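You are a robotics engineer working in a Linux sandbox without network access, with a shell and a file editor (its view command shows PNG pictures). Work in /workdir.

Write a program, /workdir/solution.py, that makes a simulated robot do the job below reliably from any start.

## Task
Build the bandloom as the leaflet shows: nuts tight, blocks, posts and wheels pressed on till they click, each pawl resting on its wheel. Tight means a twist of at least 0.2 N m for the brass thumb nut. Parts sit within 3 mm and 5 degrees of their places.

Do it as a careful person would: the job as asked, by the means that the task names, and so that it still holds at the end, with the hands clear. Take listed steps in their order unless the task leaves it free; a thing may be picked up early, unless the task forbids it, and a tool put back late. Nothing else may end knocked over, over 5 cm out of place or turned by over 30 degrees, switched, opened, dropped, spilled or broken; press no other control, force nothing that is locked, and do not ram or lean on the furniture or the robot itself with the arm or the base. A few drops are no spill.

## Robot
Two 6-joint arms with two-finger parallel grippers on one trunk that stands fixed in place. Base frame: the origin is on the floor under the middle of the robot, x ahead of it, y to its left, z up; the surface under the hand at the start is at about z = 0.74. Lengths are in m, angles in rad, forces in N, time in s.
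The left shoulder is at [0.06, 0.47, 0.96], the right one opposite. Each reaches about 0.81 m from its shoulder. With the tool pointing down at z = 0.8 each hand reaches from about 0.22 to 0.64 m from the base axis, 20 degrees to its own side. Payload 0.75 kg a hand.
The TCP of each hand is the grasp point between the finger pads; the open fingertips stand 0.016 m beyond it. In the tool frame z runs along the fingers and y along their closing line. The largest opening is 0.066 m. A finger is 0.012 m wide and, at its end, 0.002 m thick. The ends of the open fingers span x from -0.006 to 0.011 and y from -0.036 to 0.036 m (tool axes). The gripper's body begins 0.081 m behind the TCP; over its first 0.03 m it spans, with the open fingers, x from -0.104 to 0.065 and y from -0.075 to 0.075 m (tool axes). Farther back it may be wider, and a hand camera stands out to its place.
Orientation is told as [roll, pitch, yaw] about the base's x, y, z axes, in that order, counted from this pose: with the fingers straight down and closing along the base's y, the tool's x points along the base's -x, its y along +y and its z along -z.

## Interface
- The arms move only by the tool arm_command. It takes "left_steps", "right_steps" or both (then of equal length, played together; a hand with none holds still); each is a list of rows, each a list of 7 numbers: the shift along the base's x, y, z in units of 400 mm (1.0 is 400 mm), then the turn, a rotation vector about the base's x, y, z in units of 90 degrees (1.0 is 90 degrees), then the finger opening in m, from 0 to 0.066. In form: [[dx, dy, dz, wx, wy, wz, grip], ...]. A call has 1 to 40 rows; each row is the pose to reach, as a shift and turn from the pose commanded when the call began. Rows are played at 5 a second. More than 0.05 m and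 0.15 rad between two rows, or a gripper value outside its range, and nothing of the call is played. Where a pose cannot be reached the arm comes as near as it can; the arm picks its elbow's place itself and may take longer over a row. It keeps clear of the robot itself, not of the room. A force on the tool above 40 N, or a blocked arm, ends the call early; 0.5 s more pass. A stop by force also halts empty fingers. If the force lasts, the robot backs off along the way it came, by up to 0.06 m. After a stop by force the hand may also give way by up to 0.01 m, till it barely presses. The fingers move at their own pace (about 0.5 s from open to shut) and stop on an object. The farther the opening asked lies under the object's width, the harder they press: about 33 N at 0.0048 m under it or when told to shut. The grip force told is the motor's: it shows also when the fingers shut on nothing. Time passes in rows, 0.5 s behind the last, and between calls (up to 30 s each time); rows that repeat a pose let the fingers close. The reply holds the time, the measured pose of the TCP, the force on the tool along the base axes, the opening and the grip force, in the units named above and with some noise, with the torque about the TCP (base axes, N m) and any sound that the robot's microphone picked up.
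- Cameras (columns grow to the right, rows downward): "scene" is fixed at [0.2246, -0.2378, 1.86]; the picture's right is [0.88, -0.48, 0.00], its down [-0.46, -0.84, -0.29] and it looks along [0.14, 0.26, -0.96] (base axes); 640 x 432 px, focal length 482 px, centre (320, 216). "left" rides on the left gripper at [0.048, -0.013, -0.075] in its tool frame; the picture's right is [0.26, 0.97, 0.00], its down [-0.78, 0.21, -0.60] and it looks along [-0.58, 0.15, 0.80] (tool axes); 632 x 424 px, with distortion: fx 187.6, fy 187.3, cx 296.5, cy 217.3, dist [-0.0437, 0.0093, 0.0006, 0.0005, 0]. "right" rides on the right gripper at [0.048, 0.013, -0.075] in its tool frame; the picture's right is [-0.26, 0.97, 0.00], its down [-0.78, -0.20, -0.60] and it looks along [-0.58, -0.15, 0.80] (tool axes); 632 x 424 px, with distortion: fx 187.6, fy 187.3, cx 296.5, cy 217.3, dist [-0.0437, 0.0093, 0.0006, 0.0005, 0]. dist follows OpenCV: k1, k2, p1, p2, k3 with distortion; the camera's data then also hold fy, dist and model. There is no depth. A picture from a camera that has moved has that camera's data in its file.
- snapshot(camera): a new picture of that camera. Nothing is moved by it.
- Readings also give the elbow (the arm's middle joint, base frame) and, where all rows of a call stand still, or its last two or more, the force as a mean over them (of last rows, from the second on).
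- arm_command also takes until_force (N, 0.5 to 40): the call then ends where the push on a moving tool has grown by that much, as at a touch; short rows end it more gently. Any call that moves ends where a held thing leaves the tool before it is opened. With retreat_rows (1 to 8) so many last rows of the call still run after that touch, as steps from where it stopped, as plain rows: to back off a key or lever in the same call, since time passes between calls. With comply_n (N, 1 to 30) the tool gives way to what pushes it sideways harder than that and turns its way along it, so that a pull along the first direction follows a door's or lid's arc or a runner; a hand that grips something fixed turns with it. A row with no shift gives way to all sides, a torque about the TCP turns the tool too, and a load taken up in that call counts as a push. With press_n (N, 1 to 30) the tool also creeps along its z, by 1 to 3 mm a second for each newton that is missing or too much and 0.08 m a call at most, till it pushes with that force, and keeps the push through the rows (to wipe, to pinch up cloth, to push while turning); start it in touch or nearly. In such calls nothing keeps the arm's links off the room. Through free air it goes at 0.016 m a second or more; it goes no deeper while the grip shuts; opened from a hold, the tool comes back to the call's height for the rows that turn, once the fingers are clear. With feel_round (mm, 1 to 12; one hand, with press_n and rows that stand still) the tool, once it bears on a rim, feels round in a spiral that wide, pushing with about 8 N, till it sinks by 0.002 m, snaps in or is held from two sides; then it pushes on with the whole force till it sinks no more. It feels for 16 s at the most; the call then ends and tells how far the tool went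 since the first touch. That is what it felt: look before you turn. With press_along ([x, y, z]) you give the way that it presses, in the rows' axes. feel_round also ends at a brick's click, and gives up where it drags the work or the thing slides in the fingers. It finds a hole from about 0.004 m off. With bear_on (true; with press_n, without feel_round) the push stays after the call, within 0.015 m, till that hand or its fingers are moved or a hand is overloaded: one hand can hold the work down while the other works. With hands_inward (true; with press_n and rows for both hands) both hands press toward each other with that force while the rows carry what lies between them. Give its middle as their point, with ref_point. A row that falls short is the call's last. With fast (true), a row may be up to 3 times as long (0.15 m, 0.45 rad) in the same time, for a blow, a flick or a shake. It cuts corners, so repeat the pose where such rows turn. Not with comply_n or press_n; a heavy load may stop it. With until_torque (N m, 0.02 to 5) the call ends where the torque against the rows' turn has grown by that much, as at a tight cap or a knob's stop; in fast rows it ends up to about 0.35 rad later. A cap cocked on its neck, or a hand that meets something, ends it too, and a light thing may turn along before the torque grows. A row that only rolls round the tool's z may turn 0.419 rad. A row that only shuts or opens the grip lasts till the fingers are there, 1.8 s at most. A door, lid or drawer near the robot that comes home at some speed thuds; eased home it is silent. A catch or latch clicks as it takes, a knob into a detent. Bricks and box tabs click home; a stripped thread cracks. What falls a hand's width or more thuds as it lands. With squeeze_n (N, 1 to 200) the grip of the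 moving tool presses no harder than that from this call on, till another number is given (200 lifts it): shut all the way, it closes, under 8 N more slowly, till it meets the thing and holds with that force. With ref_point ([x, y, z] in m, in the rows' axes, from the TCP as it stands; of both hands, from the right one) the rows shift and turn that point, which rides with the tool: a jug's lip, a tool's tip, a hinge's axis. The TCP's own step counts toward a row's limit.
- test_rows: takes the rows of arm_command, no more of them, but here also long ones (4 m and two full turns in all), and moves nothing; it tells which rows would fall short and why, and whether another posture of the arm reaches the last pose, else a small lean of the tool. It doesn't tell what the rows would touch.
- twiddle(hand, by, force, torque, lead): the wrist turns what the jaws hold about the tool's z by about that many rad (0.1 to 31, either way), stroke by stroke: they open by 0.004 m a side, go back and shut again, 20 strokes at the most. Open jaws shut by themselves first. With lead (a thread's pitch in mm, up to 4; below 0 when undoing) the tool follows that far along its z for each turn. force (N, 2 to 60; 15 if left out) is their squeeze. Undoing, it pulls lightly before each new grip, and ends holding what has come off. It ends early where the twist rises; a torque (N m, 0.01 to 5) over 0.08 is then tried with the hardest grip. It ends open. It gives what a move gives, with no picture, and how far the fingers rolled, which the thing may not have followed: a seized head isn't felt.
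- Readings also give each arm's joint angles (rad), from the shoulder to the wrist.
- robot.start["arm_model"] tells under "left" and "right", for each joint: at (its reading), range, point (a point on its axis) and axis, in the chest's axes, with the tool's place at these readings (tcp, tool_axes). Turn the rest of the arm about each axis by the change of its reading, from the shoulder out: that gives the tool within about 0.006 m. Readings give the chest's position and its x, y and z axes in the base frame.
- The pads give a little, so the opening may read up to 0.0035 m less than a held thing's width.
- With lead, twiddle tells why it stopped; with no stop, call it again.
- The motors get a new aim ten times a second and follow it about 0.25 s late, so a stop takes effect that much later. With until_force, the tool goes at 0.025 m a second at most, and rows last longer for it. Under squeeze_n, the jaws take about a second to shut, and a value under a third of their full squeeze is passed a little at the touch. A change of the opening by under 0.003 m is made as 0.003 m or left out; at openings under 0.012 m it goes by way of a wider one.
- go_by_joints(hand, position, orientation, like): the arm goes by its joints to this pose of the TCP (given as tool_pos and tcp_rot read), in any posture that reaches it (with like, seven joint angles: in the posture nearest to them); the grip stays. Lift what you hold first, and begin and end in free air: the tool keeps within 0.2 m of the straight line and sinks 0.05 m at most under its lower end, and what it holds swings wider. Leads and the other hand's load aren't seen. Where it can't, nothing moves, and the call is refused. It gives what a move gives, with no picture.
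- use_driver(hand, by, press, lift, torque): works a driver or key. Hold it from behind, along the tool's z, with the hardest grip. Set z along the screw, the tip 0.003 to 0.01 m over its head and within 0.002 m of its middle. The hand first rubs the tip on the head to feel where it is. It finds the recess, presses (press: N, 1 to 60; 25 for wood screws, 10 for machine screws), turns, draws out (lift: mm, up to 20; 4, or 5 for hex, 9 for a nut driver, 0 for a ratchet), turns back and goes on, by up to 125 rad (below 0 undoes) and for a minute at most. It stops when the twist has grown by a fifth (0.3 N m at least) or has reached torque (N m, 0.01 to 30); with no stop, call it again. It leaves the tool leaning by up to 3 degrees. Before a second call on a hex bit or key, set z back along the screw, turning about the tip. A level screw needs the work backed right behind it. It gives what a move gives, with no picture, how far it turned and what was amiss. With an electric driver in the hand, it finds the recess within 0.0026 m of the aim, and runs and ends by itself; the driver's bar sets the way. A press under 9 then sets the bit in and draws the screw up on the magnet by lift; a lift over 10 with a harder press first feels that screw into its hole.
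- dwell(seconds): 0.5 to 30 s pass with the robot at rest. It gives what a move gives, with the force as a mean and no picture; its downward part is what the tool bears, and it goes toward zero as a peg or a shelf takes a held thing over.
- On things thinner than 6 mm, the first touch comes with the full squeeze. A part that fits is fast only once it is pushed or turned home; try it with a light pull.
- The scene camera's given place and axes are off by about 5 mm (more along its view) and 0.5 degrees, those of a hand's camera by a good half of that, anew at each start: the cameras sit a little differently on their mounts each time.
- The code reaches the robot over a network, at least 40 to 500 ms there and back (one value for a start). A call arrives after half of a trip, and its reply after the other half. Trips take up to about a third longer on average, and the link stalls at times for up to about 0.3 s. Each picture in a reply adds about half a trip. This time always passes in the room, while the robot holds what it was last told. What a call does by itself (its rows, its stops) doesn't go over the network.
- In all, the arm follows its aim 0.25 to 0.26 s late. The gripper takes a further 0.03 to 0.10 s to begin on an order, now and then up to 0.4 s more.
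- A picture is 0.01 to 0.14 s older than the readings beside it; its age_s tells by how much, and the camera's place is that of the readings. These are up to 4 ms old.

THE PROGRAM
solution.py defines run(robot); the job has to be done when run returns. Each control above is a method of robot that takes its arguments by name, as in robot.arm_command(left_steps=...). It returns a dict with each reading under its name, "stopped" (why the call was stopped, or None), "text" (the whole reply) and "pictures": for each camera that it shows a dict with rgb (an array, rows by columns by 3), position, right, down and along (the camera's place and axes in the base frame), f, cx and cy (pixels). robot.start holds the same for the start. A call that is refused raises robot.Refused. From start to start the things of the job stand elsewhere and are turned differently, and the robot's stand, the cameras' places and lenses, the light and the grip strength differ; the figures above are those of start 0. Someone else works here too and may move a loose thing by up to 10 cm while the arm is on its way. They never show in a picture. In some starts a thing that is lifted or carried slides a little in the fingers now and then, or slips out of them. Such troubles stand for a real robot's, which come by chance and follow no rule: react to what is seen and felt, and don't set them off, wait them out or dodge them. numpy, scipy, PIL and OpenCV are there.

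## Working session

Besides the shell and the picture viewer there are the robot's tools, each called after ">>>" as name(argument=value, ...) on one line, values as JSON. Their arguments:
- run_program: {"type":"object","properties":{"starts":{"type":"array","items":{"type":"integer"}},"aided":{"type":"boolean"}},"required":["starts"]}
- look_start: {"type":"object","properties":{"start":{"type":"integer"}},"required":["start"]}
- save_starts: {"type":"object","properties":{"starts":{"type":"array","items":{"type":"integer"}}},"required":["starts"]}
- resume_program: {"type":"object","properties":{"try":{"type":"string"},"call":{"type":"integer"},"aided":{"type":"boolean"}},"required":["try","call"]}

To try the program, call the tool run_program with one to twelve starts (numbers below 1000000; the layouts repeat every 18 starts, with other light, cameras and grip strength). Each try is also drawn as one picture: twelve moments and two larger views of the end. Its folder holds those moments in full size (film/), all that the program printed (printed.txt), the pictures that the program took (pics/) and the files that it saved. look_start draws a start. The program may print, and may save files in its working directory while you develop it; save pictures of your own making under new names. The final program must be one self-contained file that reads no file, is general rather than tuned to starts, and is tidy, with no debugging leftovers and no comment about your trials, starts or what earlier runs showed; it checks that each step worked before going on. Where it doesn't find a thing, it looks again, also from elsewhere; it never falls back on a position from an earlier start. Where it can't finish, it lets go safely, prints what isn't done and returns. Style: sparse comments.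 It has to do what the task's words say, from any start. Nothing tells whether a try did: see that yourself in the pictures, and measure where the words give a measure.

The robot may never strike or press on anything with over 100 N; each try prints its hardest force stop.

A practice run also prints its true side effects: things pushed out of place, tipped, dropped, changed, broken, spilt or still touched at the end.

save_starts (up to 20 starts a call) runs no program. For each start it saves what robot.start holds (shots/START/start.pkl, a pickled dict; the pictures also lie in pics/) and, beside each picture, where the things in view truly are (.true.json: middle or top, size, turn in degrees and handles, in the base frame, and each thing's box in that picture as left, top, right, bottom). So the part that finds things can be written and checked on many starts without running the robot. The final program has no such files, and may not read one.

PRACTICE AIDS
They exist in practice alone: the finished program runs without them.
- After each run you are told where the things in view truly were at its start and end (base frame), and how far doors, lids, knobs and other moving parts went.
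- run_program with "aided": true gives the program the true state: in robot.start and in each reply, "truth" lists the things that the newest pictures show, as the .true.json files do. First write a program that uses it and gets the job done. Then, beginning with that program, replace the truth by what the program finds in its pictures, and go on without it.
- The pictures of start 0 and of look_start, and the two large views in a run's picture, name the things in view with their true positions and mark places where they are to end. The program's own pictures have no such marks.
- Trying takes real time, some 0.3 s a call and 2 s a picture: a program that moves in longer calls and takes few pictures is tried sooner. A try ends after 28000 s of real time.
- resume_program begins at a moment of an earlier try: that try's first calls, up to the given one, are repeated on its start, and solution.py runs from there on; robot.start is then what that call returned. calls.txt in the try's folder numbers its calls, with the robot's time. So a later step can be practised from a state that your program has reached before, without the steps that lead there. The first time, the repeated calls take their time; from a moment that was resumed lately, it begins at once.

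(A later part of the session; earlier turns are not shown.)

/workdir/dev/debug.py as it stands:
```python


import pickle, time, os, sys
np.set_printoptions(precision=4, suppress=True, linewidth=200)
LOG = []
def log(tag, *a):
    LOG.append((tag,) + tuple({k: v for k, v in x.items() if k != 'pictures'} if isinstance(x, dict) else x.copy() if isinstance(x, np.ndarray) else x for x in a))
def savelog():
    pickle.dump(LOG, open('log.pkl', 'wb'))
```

```bash
cd /workdir && ls && wc -l src/* dev/*.py && cat build.py
```

```text
build
build.py
dev
pics
runs
shots
solution.py
src
start0
  278 src/a_geom.py
  160 src/b_parts.py
  236 src/c_see.py
  185 src/d_arm.py
   79 dev/bundle.py
   67 dev/bundle2.py
   15 dev/cal0.py
    9 dev/debug.py
   34 dev/exp1.py
   25 dev/exp2.py
   16 dev/exp3.py
   26 dev/exp4.py
   15 dev/exp_common.py
   57 dev/explore_lib.py
   20 dev/fing.py
   45 dev/fing2.py
   21 dev/fr.py
   30 dev/hv.py
   50 dev/kin.py
   51 dev/kinfit.py
    7 dev/lay.py
   44 dev/leaf.py
   24 dev/lib.py
   25 dev/lib0.py
   15 dev/mont.py
  119 dev/param_parts.py
   15 dev/plot.py
   28 dev/r2.py
   15 dev/scene0.py
   22 dev/show.py
    8 dev/t.py
   27 dev/util.py
   14 dev/x_noise.py
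   50 dev/x_survey.py
 1832 total
import glob,sys,os,re
src=''.join(open(f).read() for f in sorted(glob.glob('/workdir/src/[a-z]_*.py')))
os.makedirs('/workdir/build',exist_ok=True)
open('/workdir/build/loom.py','w').write(src+open('/workdir/dev/debug.py').read())
final=''.join(l for l in src.splitlines(True) if not l.rstrip().endswith('#dbg'))
open('/workdir/build/final.py','w').write(final)
if len(sys.argv)>1:
    if sys.argv[1]=='final': open('/workdir/solution.py','w').write(final)
    else: open('/workdir/solution.py','w').write(src+open('/workdir/dev/debug.py').read()+open(sys.argv[1]).read())
```

```bash
cd /workdir && cat src/a_geom.py src/b_parts.py
```

```text
"""Builds the bandloom: the left arm assembles, the right arm feeds parts and steadies the work.

Parts are found by fitting their edge models to the pictures. Lengths are in metres, shapes are given in millimetres.
"""
import itertools

import cv2
import numpy as np
from scipy.spatial import ConvexHull
from scipy.spatial.transform import Rotation

MM = 1e-3
PI = np.pi
EX, EY, EZ = np.eye(3)


# ---------------------------------------------------------------- rigid motions

def unit(v):
    v = np.asarray(v, float)
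    return v / np.maximum(np.linalg.norm(v, axis=-1, keepdims=True), 1e-12)


def norm(v):
    return float(np.linalg.norm(v))


def expm(w):
    w = np.array(w, float)
    if w.ndim == 1:
        return cv2.Rodrigues(w)[0]
    return Rotation.from_rotvec(w.reshape(-1, 3)).as_matrix().reshape(w.shape + (3,))


def logm(R):
    return Rotation.from_matrix(R).as_rotvec()


def pose(R=np.eye(3), p=np.zeros(3)):
    """One pose, or a stack of them; the helpers below take stacks too."""
    p = np.asarray(p)
    T = np.zeros(max(R.shape[:-2], p.shape[:-1], key=len) + (4, 4))
    T[..., :3, :3], T[..., :3, 3], T[..., 3, 3] = R, p, 1
    return T


def shift(x=0.0, y=0.0, z=0.0):
    return pose(p=(x, y, z))


def at_mm(x=0.0, y=0.0, z=0.0):
    return shift(x * MM, y * MM, z * MM)


def turn(axis, angle):
    return pose(expm(np.multiply.outer(angle, axis)))


def inv(T):
    R = np.swapaxes(T[..., :3, :3], -1, -2)
    return pose(R, -(R @ T[..., :3, 3:])[..., 0])


def apply(T, P):
    P = np.asarray(P)
    return P @ np.swapaxes(T[..., :3, :3], -1, -2) + (T[..., :3, 3] if P.ndim == 1 else T[..., None, :3, 3])


def moved(T, d):
    return pose(T[..., :3, :3], T[..., :3, 3] + d)


def nudged(T, x):
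    """T shifted by x[:3] and turned by x[3:] about its own origin, both in world axes."""
    return pose(expm(x[..., 3:]) @ T[..., :3, :3], T[..., :3, 3] + x[..., :3])


def diff(A, B):
    """The x for which nudged(B, x) is A."""
    return np.concatenate([A[..., :3, 3] - B[..., :3, 3], logm(A[..., :3, :3] @ np.swapaxes(B[..., :3, :3], -1, -2))], -1)


def between(A, B, s):
    return nudged(A, np.multiply.outer(s, diff(B, A)))


def grid(*axes):
    return np.stack(np.meshgrid(*axes, indexing='ij'), -1).reshape(-1, len(axes))


def wrap(a):
    return (a + PI) % (2 * PI) - PI


def heading(v):
    return float(np.arctan2(v[1], v[0]))


def angle(a, b):
    return np.arccos(np.clip((unit(a) * unit(b)).sum(-1), -1, 1))


def swing(a, b):
    """The least rotation that takes the direction a to b."""
    axis = np.cross(a, b)
    return expm(unit(axis if norm(axis) > 1e-9 else np.cross(a, (0.6, 0.64, 0.48))) * angle(a, b))


# ---------------------------------------------------------------- shapes

UPRIGHT = turn(EX, PI / 2)


class Shape:
    """Convex pieces for sight lines and collisions, and sampled edges for matching pictures."""

    def __init__(self, step=2.0):
        self.step = step
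        self.hulls, self.rows, self.lines, self.skins = [], [], 0, {}

    def count(self, length):
        return max(1, int(round(length / self.step)))

    def edge(self, a, b, n1, n2, smooth=False, line=None):
        n = self.count(norm(b - a) / MM)
        self.lines += line is None
        P = a + (np.arange(n)[:, None] + 0.5) / n * (b - a)
        rest = np.r_[unit(b - a), n1, n2, smooth, self.lines, norm(b - a) / n]
        self.rows.append(np.c_[P, np.tile(rest, (n, 1))])

    def prism(self, outline, z0, z1, at=np.eye(4), solid=True, hole=False):
        """A counter-clockwise outline drawn out from z0 to z1."""
        Q = np.array(outline, float)
        lo, hi = (apply(at, np.c_[Q, np.full(len(Q), z)] * MM) for z in (z0, z1))
        up = at[:3, 2]
        N = np.cross(unit(np.roll(lo, -1, 0) - lo), up) * (-1 if hole else 1)
        for P, cap in ((lo, -up), (hi, up)):
            for i in range(len(Q)):
                self.edge(P[i], P[(i + 1) % len(Q)], N[i], cap, line=None if N[i] @ N[i - 1] < 0.9 or i == 0 else 0)
        for i in range(len(Q)):
            self.edge(lo[i], hi[i], N[i - 1], N[i], smooth=N[i] @ N[i - 1] > 0.9)
        if solid and not hole:
            for piece in convex_pieces(Q):
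                self.hulls.append(np.r_[lo[piece], hi[piece]])
        return self

    def box(self, x0, x1, y0, y1, z0, z1, at=np.eye(4), **how):
        return self.prism([(x0, y0), (x1, y0), (x1, y1), (x0, y1)], z0, z1, at, **how)

    def lathe(self, profile, at=np.eye(4), solid=True):
        """A profile of (radius, height) pairs, from the bottom up, turned round z."""
        Q = np.array(profile, float)
        n = int(np.clip(8 * round(Q[:, 0].max() / 2.5), 16, 40))
        D = unit(np.diff(np.r_[[[0, Q[0, 1]]], Q, [[0, Q[-1, 1]]]], axis=0))

        def ring(r, z, a, origin=1.0):
            return np.c_[r * np.cos(a), r * np.sin(a), np.full(len(a), z)] @ at[:3, :3].T + at[:3, 3] * origin

        a = np.arange(n + 1) * 2 * PI / n
        N = [ring(d[1], -d[0], a + PI / n, 0.0) for d in D]
        rings = [ring(r * MM * (1 + 3.3 / n ** 2), z * MM, a) for r, z in Q]
        for k, P in enumerate(rings):
            for i in range(n):
                self.edge(P[i], P[i + 1], N[k][i], N[k + 1][i], line=0 if i else None)
            if k and Q[k, 1] > Q[k - 1, 1] + 0.01:
                for i in range(n):
                    self.edge(rings[k - 1][i + 1], P[i + 1], N[k][i], N[k][i + 1], smooth=True)
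                if solid:
                    self.hulls.append(np.r_[rings[k - 1][:n:n // 8], P[:n:n // 8]] if n < 24 else
                                      np.concatenate([ring(r * MM, z * MM, np.arange(12) * PI / 6) for r, z in Q[k - 1:k + 1]]))
        return self

    def circle(self, r, z, at=np.eye(4), facing=1):
        """The mouth of a hole."""
        a = np.arange(13) * PI / 6
        P = apply(at, np.c_[r * 1.023 * np.cos(a), r * 1.023 * np.sin(a), np.full(13, z)] * MM)
        for i in range(12):
            self.edge(P[i], P[i + 1], at[:3, 2] * facing, at[:3, 2] * facing, line=0 if i else None)
        return self

    def solid(self, points, at=np.eye(4), edges=False):
        P = apply(at, np.array(points, float) * MM)
        self.hulls.append(P)
        hull = ConvexHull(P)
        for i, N in enumerate(hull.equations[:, :3] if edges else ()):
            for k, j in enumerate(hull.neighbors[i]):
                M = hull.equations[j, :3]
                if j > i and N @ M < 0.9999:
                    self.edge(*P[np.delete(hull.simplices[i], k)], N, M, smooth=N @ M > 0.8)
        return self

    def block(self, xs, ys, zs, at=np.eye(4)):
        """A box that takes up room but has no edges to match."""
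        return self.solid(list(itertools.product(xs, ys, zs)), at)

    def done(self):
        E = np.concatenate(self.rows) if self.rows else np.zeros((0, 15))
        self.P, self.T, self.N1, self.N2 = (E[:, i:i + 3] for i in (0, 3, 6, 9))
        self.smooth, self.line, self.length = E[:, 12] > 0, E[:, 13].astype(int), E[:, 14]
        planes = [ConvexHull(h).equations for h in self.hulls]
        planes = [p[np.unique(p.round(5), axis=0, return_index=True)[1]] for p in planes]
        self.planes = np.concatenate(planes).astype(np.float32)
        self.first = np.cumsum([0] + [len(p) for p in planes[:-1]])
        self.corners = np.concatenate(self.hulls)
        self.corners = self.corners[ConvexHull(self.corners).vertices]
        self.lo, self.hi = self.corners.min(0), self.corners.max(0)
        self.middle = (self.lo + self.hi) / 2
        self.exposed = self.distance(self.P + (self.N1 + self.N2) * 3e-4) > -1e-4 if len(self.hulls) > 1 else np.ones(len(E), bool)
        self.radius = np.linalg.norm(self.corners - self.middle, axis=1).max()
        return self

    def skin(self, spacing):
        """Points all over the surface."""
        if spacing not in self.skins:
            corners, points = np.concatenate(self.hulls), []
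            for h in self.hulls:
                for a, b, c in h[ConvexHull(h).simplices]:
                    n = int(1.5 * max(norm(a - b), norm(b - c), norm(a - c)) / spacing) + 1
                    i, j = np.triu_indices(n + 1)
                    points.append(a + np.outer(i, b - a) / n + np.outer(n - j, c - a) / n)
            P = np.concatenate([corners] + points)
            P = P[self.distance(P) > -1e-4]
            P = P[np.unique(np.floor(P / spacing + 0.37), axis=0, return_index=True)[1]]
            self.skins[spacing] = np.unique(np.r_[self.corners, P], axis=0)
        return self.skins[spacing]

    def distance(self, P):
        """A lower bound of each point's distance to the shape, negative inside."""
        d = self.planes[:, :3] @ P.T.astype(np.float32) + self.planes[:, 3:]
        return np.maximum.reduceat(d, self.first, axis=0).min(0)

    def hides(self, P, eye, grow=-0.00025):
        """Which of the sight lines from the eye to P pass through the shape."""
        out = np.zeros(len(P), bool)
        ray = P - eye
        with np.errstate(divide='ignore', invalid='ignore'):
            u, v = (self.lo - abs(grow) - eye) / ray, (self.hi + abs(grow) - eye) / ray
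            near = np.flatnonzero(np.fmax(np.minimum(u, v).max(1), 0) < np.fmin(np.maximum(u, v).min(1), 1))
            if len(near):
                a = (self.planes[:, :3] @ eye + self.planes[:, 3] - grow).astype(np.float32)[:, None]
                b = self.planes[:, :3] @ ray[near].T.astype(np.float32) + np.float32(1e-12)
                t = -a / b
                enter = np.maximum.reduceat(np.where(b < 0, t, 0), self.first, axis=0)
                leave = np.minimum.reduceat(np.where(b > 0, t, 1), self.first, axis=0)
                out[near] = (np.maximum(enter, 0) < np.minimum(leave, 1)).any(0)
        return out


def convex_pieces(Q):
    """Index lists of convex polygons that tile the counter-clockwise outline Q."""
    def bend(a, b, c):
        return (b[0] - a[0]) * (c[1] - b[1]) - (b[1] - a[1]) * (c[0] - b[0])

    def convex(ids):
        return all(bend(Q[ids[i - 2]], Q[ids[i - 1]], Q[ids[i]]) > -1e-9 for i in range(len(ids)))

    left, pieces = list(range(len(Q))), []
    while not convex(left):
        ears = []
        for i in range(len(left)):
            a, b, c = ids = left[i - 1], left[i], left[(i + 1) % len(left)]
            if bend(Q[a], Q[b], Q[c]) > 1e-9 and not any(
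                    min(bend(Q[a], Q[b], Q[j]), bend(Q[b], Q[c], Q[j]), bend(Q[c], Q[a], Q[j])) > -1e-9
                    for j in left if j not in ids):
                ears.append((norm(Q[a] - Q[c]), list(ids)))
        pieces.append(min(ears)[1])
        left.remove(pieces[-1][1])
    pieces.append(left)
    merged = True
    while merged:
        merged = False
        for a, b in itertools.combinations(pieces, 2):
            both = sorted(set(a + b))
            if len(both) == len(a) + len(b) - 2 and convex(both):
                pieces = [p for p in pieces if p is not a and p is not b] + [both]
                merged = True
                break
    return pieces


# ---------------------------------------------------------------- the kit

TABLE, MAT = 0.740, 0.749
MID = -20.8


def mirrored(half):
    return half + [(-x, z) for x, z in reversed(half)]


def pin(shape, r, z0, z1, at):
    return shape.lathe([(r, z0), (r, z1 - 1), (r - 1, z1)], at)


def base_shape():
    s = Shape(3).box(-152, 152, -115.5, 115.5, -13.3, 0)
    for x, y, r, h in PINS:
        pin(s, r, 0, h, at_mm(x, y))
    return s


def side_shape(eared):
    rise = [(92.9, 74.8), (90.9, 88.7), (73.8, 88.7)] if eared else [(79.8, 74.8)]
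    half = [(148, 0), (148, 62.8), (138, 74.8), (121.5, 74.8), (121.5, 44.9), (108.5, 44.9), (108.5, 74.8)] + rise + [
        (69.9, 49.8), (61.4, 49.8), (61.4, 39.9), (48.6, 39.9), (48.6, 49.8), (10.4, 49.8), (10.4, 36.9)]
    s = Shape().prism(mirrored(half), -6.7, 6.7, UPRIGHT).box(-85, 85, 6.7, 57, 0, 9.6)
    for x, y in ((-70, 27), (70, 27), (0, 42)):
        s.circle(3.45, 9.6, at_mm(x, y))
    for x in (-82, 82) if eared else ():
        pin(s, 2.9, 6.7, 25, at_mm(x, 0, 79.5) @ UPRIGHT)
    return s


def pawl_shape():
    eye = [(8.6 * np.cos(a), 8.6 * np.sin(a)) for a in np.linspace(0.565, 2 * PI - 0.694, 16)]
    tooth, tip = [(30, -5.5), (31, -8.4), (34.3, -8.4), (35, -5.5)], [(41.7, -5.5), (41.7, -0.1), (29.4, 1.5)]
    s = Shape(1.5).prism(eye + tooth + tip, -6, 6, solid=False).circle(3.2, 6).circle(3.2, -6, facing=-1)
    for outline in (eye, tooth, [eye[0], eye[-1]] + tip):
        s.solid([(x, y, z) for x, y in outline for z in (-6, 6)])
    return s


def wheel_shape():
    s = Shape(1.5).lathe([(15.4, 7.9), (15.4, 24.9), (11.9, 28)]).circle(6.2, 0, facing=-1)
    return s.lathe([(21.5, 0), (21.5, 7.9)])


def bored(profile):
    return Shape(1.5).lathe(profile).circle(3.4, profile[-1][1]).circle(3.4, profile[0][1], facing=-1)


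def socket_shape(x, y, h):
    return Shape(1.5).box(-x, x, -y, y, 0, h).box(5.7 - x, x - 5.7, 5.7 - y, y - 5.7, 0, h, hole=True)


def holder_shape(xs, half_length, inner, outer, h):
    s = Shape(1.5)
    for x in xs:
        s.box(x - half_length, x + half_length, inner, outer, 0, h).box(x - half_length, x + half_length, -outer, -inner, 0, h)
    return s


PINS = ([(x, MID + y, 2.6, 8.3) for x in (-70, 70) for y in (-55, 55)] + [(0, MID + y, 2.8, 20.8) for y in (-40, 40)]
        + [(70, 95.6, 2.8, 46)])
HALF_TURN = turn(EZ, np.array([0, PI]))
ROUND = turn(EZ, np.arange(24) * PI / 12)


class Kind:
    """A sort of part: its shape, the turns that leave it the same, how it can lie, and where it can be pinched.

    ups are its own directions that point up at rest, the first `stands` of them firmly.
    A pinch is a point, the closing line and the width.
    """

    def __init__(self, name, shape, count=0, same=ROUND[:1], ups=(EZ,), stands=1, pinches=(), mass=0.01, centre=None):
        self.name, self.shape, self.count, self.same, self.mass = name, shape.done(), count, same, mass
        self.ups, self.stands = unit(ups), stands
        self.pinches = [(np.array(p) * MM, axis, w * MM) for p, axis, w in pinches]
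        self.centre = self.shape.middle if centre is None else np.array(centre) * MM
        self.round = len(same) >= len(ROUND)

    def resting(self, up, yaw, xy, level):
        """Poses with the centre over xy and the lowest point on the level."""
        R = expm(np.multiply.outer(yaw, EZ)) @ swing(up, EZ)
        z = level - (self.shape.corners @ up).min() + self.centre @ up
        return pose(R, np.concatenate([xy, np.broadcast_to(z, np.shape(xy)[:-1])[..., None]], -1) - R @ self.centre)

    def nearest(self, T, other):
        """The same placing as T, turned by a symmetry so that it is most like the other pose."""
        options = T @ self.same
        T = options[np.argmax((options[:, :3, :3] * other[:3, :3]).sum((1, 2)))]
        return pose(swing(other[:3, 2], T[:3, 2]) @ other[:3, :3], T[:3, 3]) if self.round else T


SIDE_PINCHES = ([((x, 0, z), EY, 13.4) for x, z in ((0, 26), (-26, 36), (26, 36))] + [((x, 44, 4.8), EZ, 9.6) for x in (-22, 22)]
                + [((x, 0, 24.9), EZ, 49.8) for x in (-26, 26)])
SIDE_UPS = [EZ, EY, (0, -0.78, -0.62)]
BASE = Kind('base', base_shape(), 1, mass=0.55, centre=(0, 0, -6.6))
PLAIN = Kind('plain side', side_shape(False), 1, ups=SIDE_UPS, pinches=SIDE_PINCHES, mass=0.2, centre=(0, 8, 25))
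EARED = Kind('eared side', side_shape(True), 1, ups=SIDE_UPS, pinches=SIDE_PINCHES, mass=0.2, centre=(0, 8, 26))
BRACE = Kind('brace', Shape().prism(mirrored([(74.1, 0), (74.1, 9.8), (89.8, 9.8), (89.8, 0), (99, 0), (99, 21.9)]), -5.7, 5.7, UPRIGHT),
             2, HALF_TURN, [EZ, EY, -EZ], 2, mass=0.03,
             pinches=[((x, 0, 11), axis, w) for x in (-26, 0, 26) for axis, w in ((EY, 11.4), (EZ, 21.9))])
BEAM = Kind('beam', Shape().lathe([(5, -93.4), (6, -92.4), (6, -72.9), (13.2, -72.9), (14.2, -71.9), (14.2, 71.9), (13.2, 72.9), (6, 72.9),
                                   (6, 90), (8.9, 90), (8.9, 92.5), (5.9, 92.5), (5.9, 106.1), (4.9, 107.1)]),
            2, ROUND, [EX], 0, [((0, 0, z), EY, 28.4) for z in (-22, 4, 30)], 0.07, (0, 0, 4))
BLOCK = Kind('block', Shape(1.5).box(-13.7, 13.7, -6.7, 6.7, 0, 14.5).box(-5.9, 5.9, -6.8, 6.8, -17.3, 0),
             4, HALF_TURN, [EY, -EZ, EZ, (0.91, 0, 0.41), EX], 2, centre=(0, 0, 1.8),
             pinches=[((0, 0, 7.2), EX, 27.4), ((0, 0, 7.2), EY, 13.4), ((0, 0, -9), EX, 11.8), ((0, 0, -9), EY, 13.6)])
POST = Kind('post', Shape(1.5).prism(mirrored([(15.9, 0), (11.9, 63.4), (4.9, 63.4), (4.9, 49.4)]), -7.9, 7.9, UPRIGHT)
            .box(-9.8, 9.8, -6.7, 6.7, -11.7, 0), 2, HALF_TURN, [EY, (1, 0, 0.063), EZ, -EZ], 2, mass=0.02, centre=(0, 0, 23),
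            pinches=[((0, 0, z), axis, w) for z in (10, 25, 41) for axis, w in ((EX, 31.8 - 0.126 * z), (EY, 15.8))])
PAWL = Kind('pawl', pawl_shape(), 2, ups=[EZ, -EZ, EY, (-0.2, -1, 0)], stands=2, centre=(11, -1, 0),
            pinches=[((19, -1.4, 0), unit((0.07, 1, 0)), 8.4), ((0, 0, 0), EY, 17.2), ((2, 0, 0), EZ, 12), ((26, -1.8, 0), EZ, 12)])
WHEEL = Kind('wheel', wheel_shape(), 2, ROUND, [EZ, -EZ, (0.94, 0, -0.33)], 2, mass=0.03, centre=(0, 0, 11),
             pinches=[((0, 0, 18), EY, 30.8), ((0, 0, 4), EY, 46), ((4, 0, 14), EZ, 28)])
NUT = Kind('nut', bored([(7.7, -7), (7.7, -2.4), (13, -2.4), (13, 7)]), 2, ROUND, [EZ, -EZ, EX], 2, mass=0.04, centre=(0, 0, 1),
           pinches=[((0, 0, 2.3), EY, 26.4), ((3, 0, 0), EZ, 14)])
BOBBIN = Kind('bobbin', bored([(16, -27.5), (16, -22.3), (13.7, -22.3), (13.7, 22.3), (16, 22.3), (16, 27.5)]),
              1, np.r_[ROUND, turn(EX, PI) @ ROUND], [EZ, EX], mass=0.02,
              pinches=[((0, 0, 0), EY, 27.4), ((0, 0, 10), EY, 27.4), ((0, 0, 24), EY, 32), ((2, 0, 0), EZ, 55)])
HEDDLE = Kind('heddle', Shape().box(-100, 100, -3.6, 3.6, 0, 15.9).box(-60.7, 60.7, -3.6, 3.6, -66.2, -54.7)
              .block((-57, 57), (-2, 2), (-54.7, 0)), 1, HALF_TURN, [EY], 0, mass=0.04, centre=(0, 0, -18),
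              pinches=[((x, 0, 8), EY, 7.2) for x in (-28, 0, 28)] + [((x, 0, 8), EZ, 15.9) for x in (-72, 72)])
KINDS = [BASE, PLAIN, EARED, HEDDLE, BEAM, BRACE, POST, WHEEL, BOBBIN, BLOCK, NUT, PAWL]

SHEET = Kind('mat', Shape(6).box(-171, 171, -431, 431, -9, 0))
SOCKET, WIDE_SOCKET = Kind('socket', socket_shape(13, 13.6, 17.7)), Kind('socket', socket_shape(16.8, 12.9, 12.8))
CRADLE, STAND = Kind('cradle', holder_shape((-50, 50), 5, 15, 21, 22)), Kind('stand', holder_shape((-45, 45), 5, 4.5, 12, 20))
FITTINGS = ([(SOCKET, at_mm(-72.5, -191.7 - 60 * i)) for i in range(4)] + [(WIDE_SOCKET, at_mm(x, -408)) for x in (58.9, 133.7)]
            + [(CRADLE, at_mm(71, y)) for y in (-193.7, -255.7)] + [(STAND, at_mm(60.7, 205.7))])


# ---------------------------------------------------------------- the hand

def finger_shape(sign):
    """One finger in the tool's frame, with its pad at y = 0."""
    blade = [(x, y, 16) for x in (7.2, -2.6) for y in (0, 1.8)] + [(x, y, z) for x, z in ((19.1, -37.9), (-17.7, -33.5)) for y in (4, 23.5)]
    bulge = [(17.4 + 9.4 * np.cos(a), y, -49.5 + 9.4 * np.sin(a)) for a in np.linspace(-1.3, 1.2, 8) for y in (6.5 - 1.9 * np.sin(a), 25.6)]
    bulge += [(-19.2, 6.5, -53.4), (-19.2, 25.6, -53.4), (-27, 7.7, -58), (-27, 25.6, -58)] + blade[-2:]
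    s = Shape(1.5)
    for points in (blade, bulge, list(itertools.product((-19.6, 18.4), (7.7, 22.4), (-58, -72)))):
        s.solid(np.array(points) * (1, sign, 1), edges=True)
    return s.done()


FINGERS = [finger_shape(1), finger_shape(-1)]
PALM = (Shape().block((-25, 28), (-75, 75), (-100, -70)).block((28, 67), (-25, 25), (-100, -70))
        .block((-118, -25), (-24, 24), (-142, -88)).block((-30, 30), (-32, 32), (-225, -100)).done())
FOREARM = Shape().block((-36, 36), (-40, 40), (-30, 320)).done()
UPPER_ARM = Shape().block((-40, 90), (-55, 55), (0, 335)).done()
PAD = np.array([2.3, 0, 0]) * MM
WIDEST = 0.066


def hand_solids(T, gap):
    return [(PALM, T), (FINGERS[0], T @ shift(y=gap / 2)), (FINGERS[1], T @ shift(y=-gap / 2))]
```

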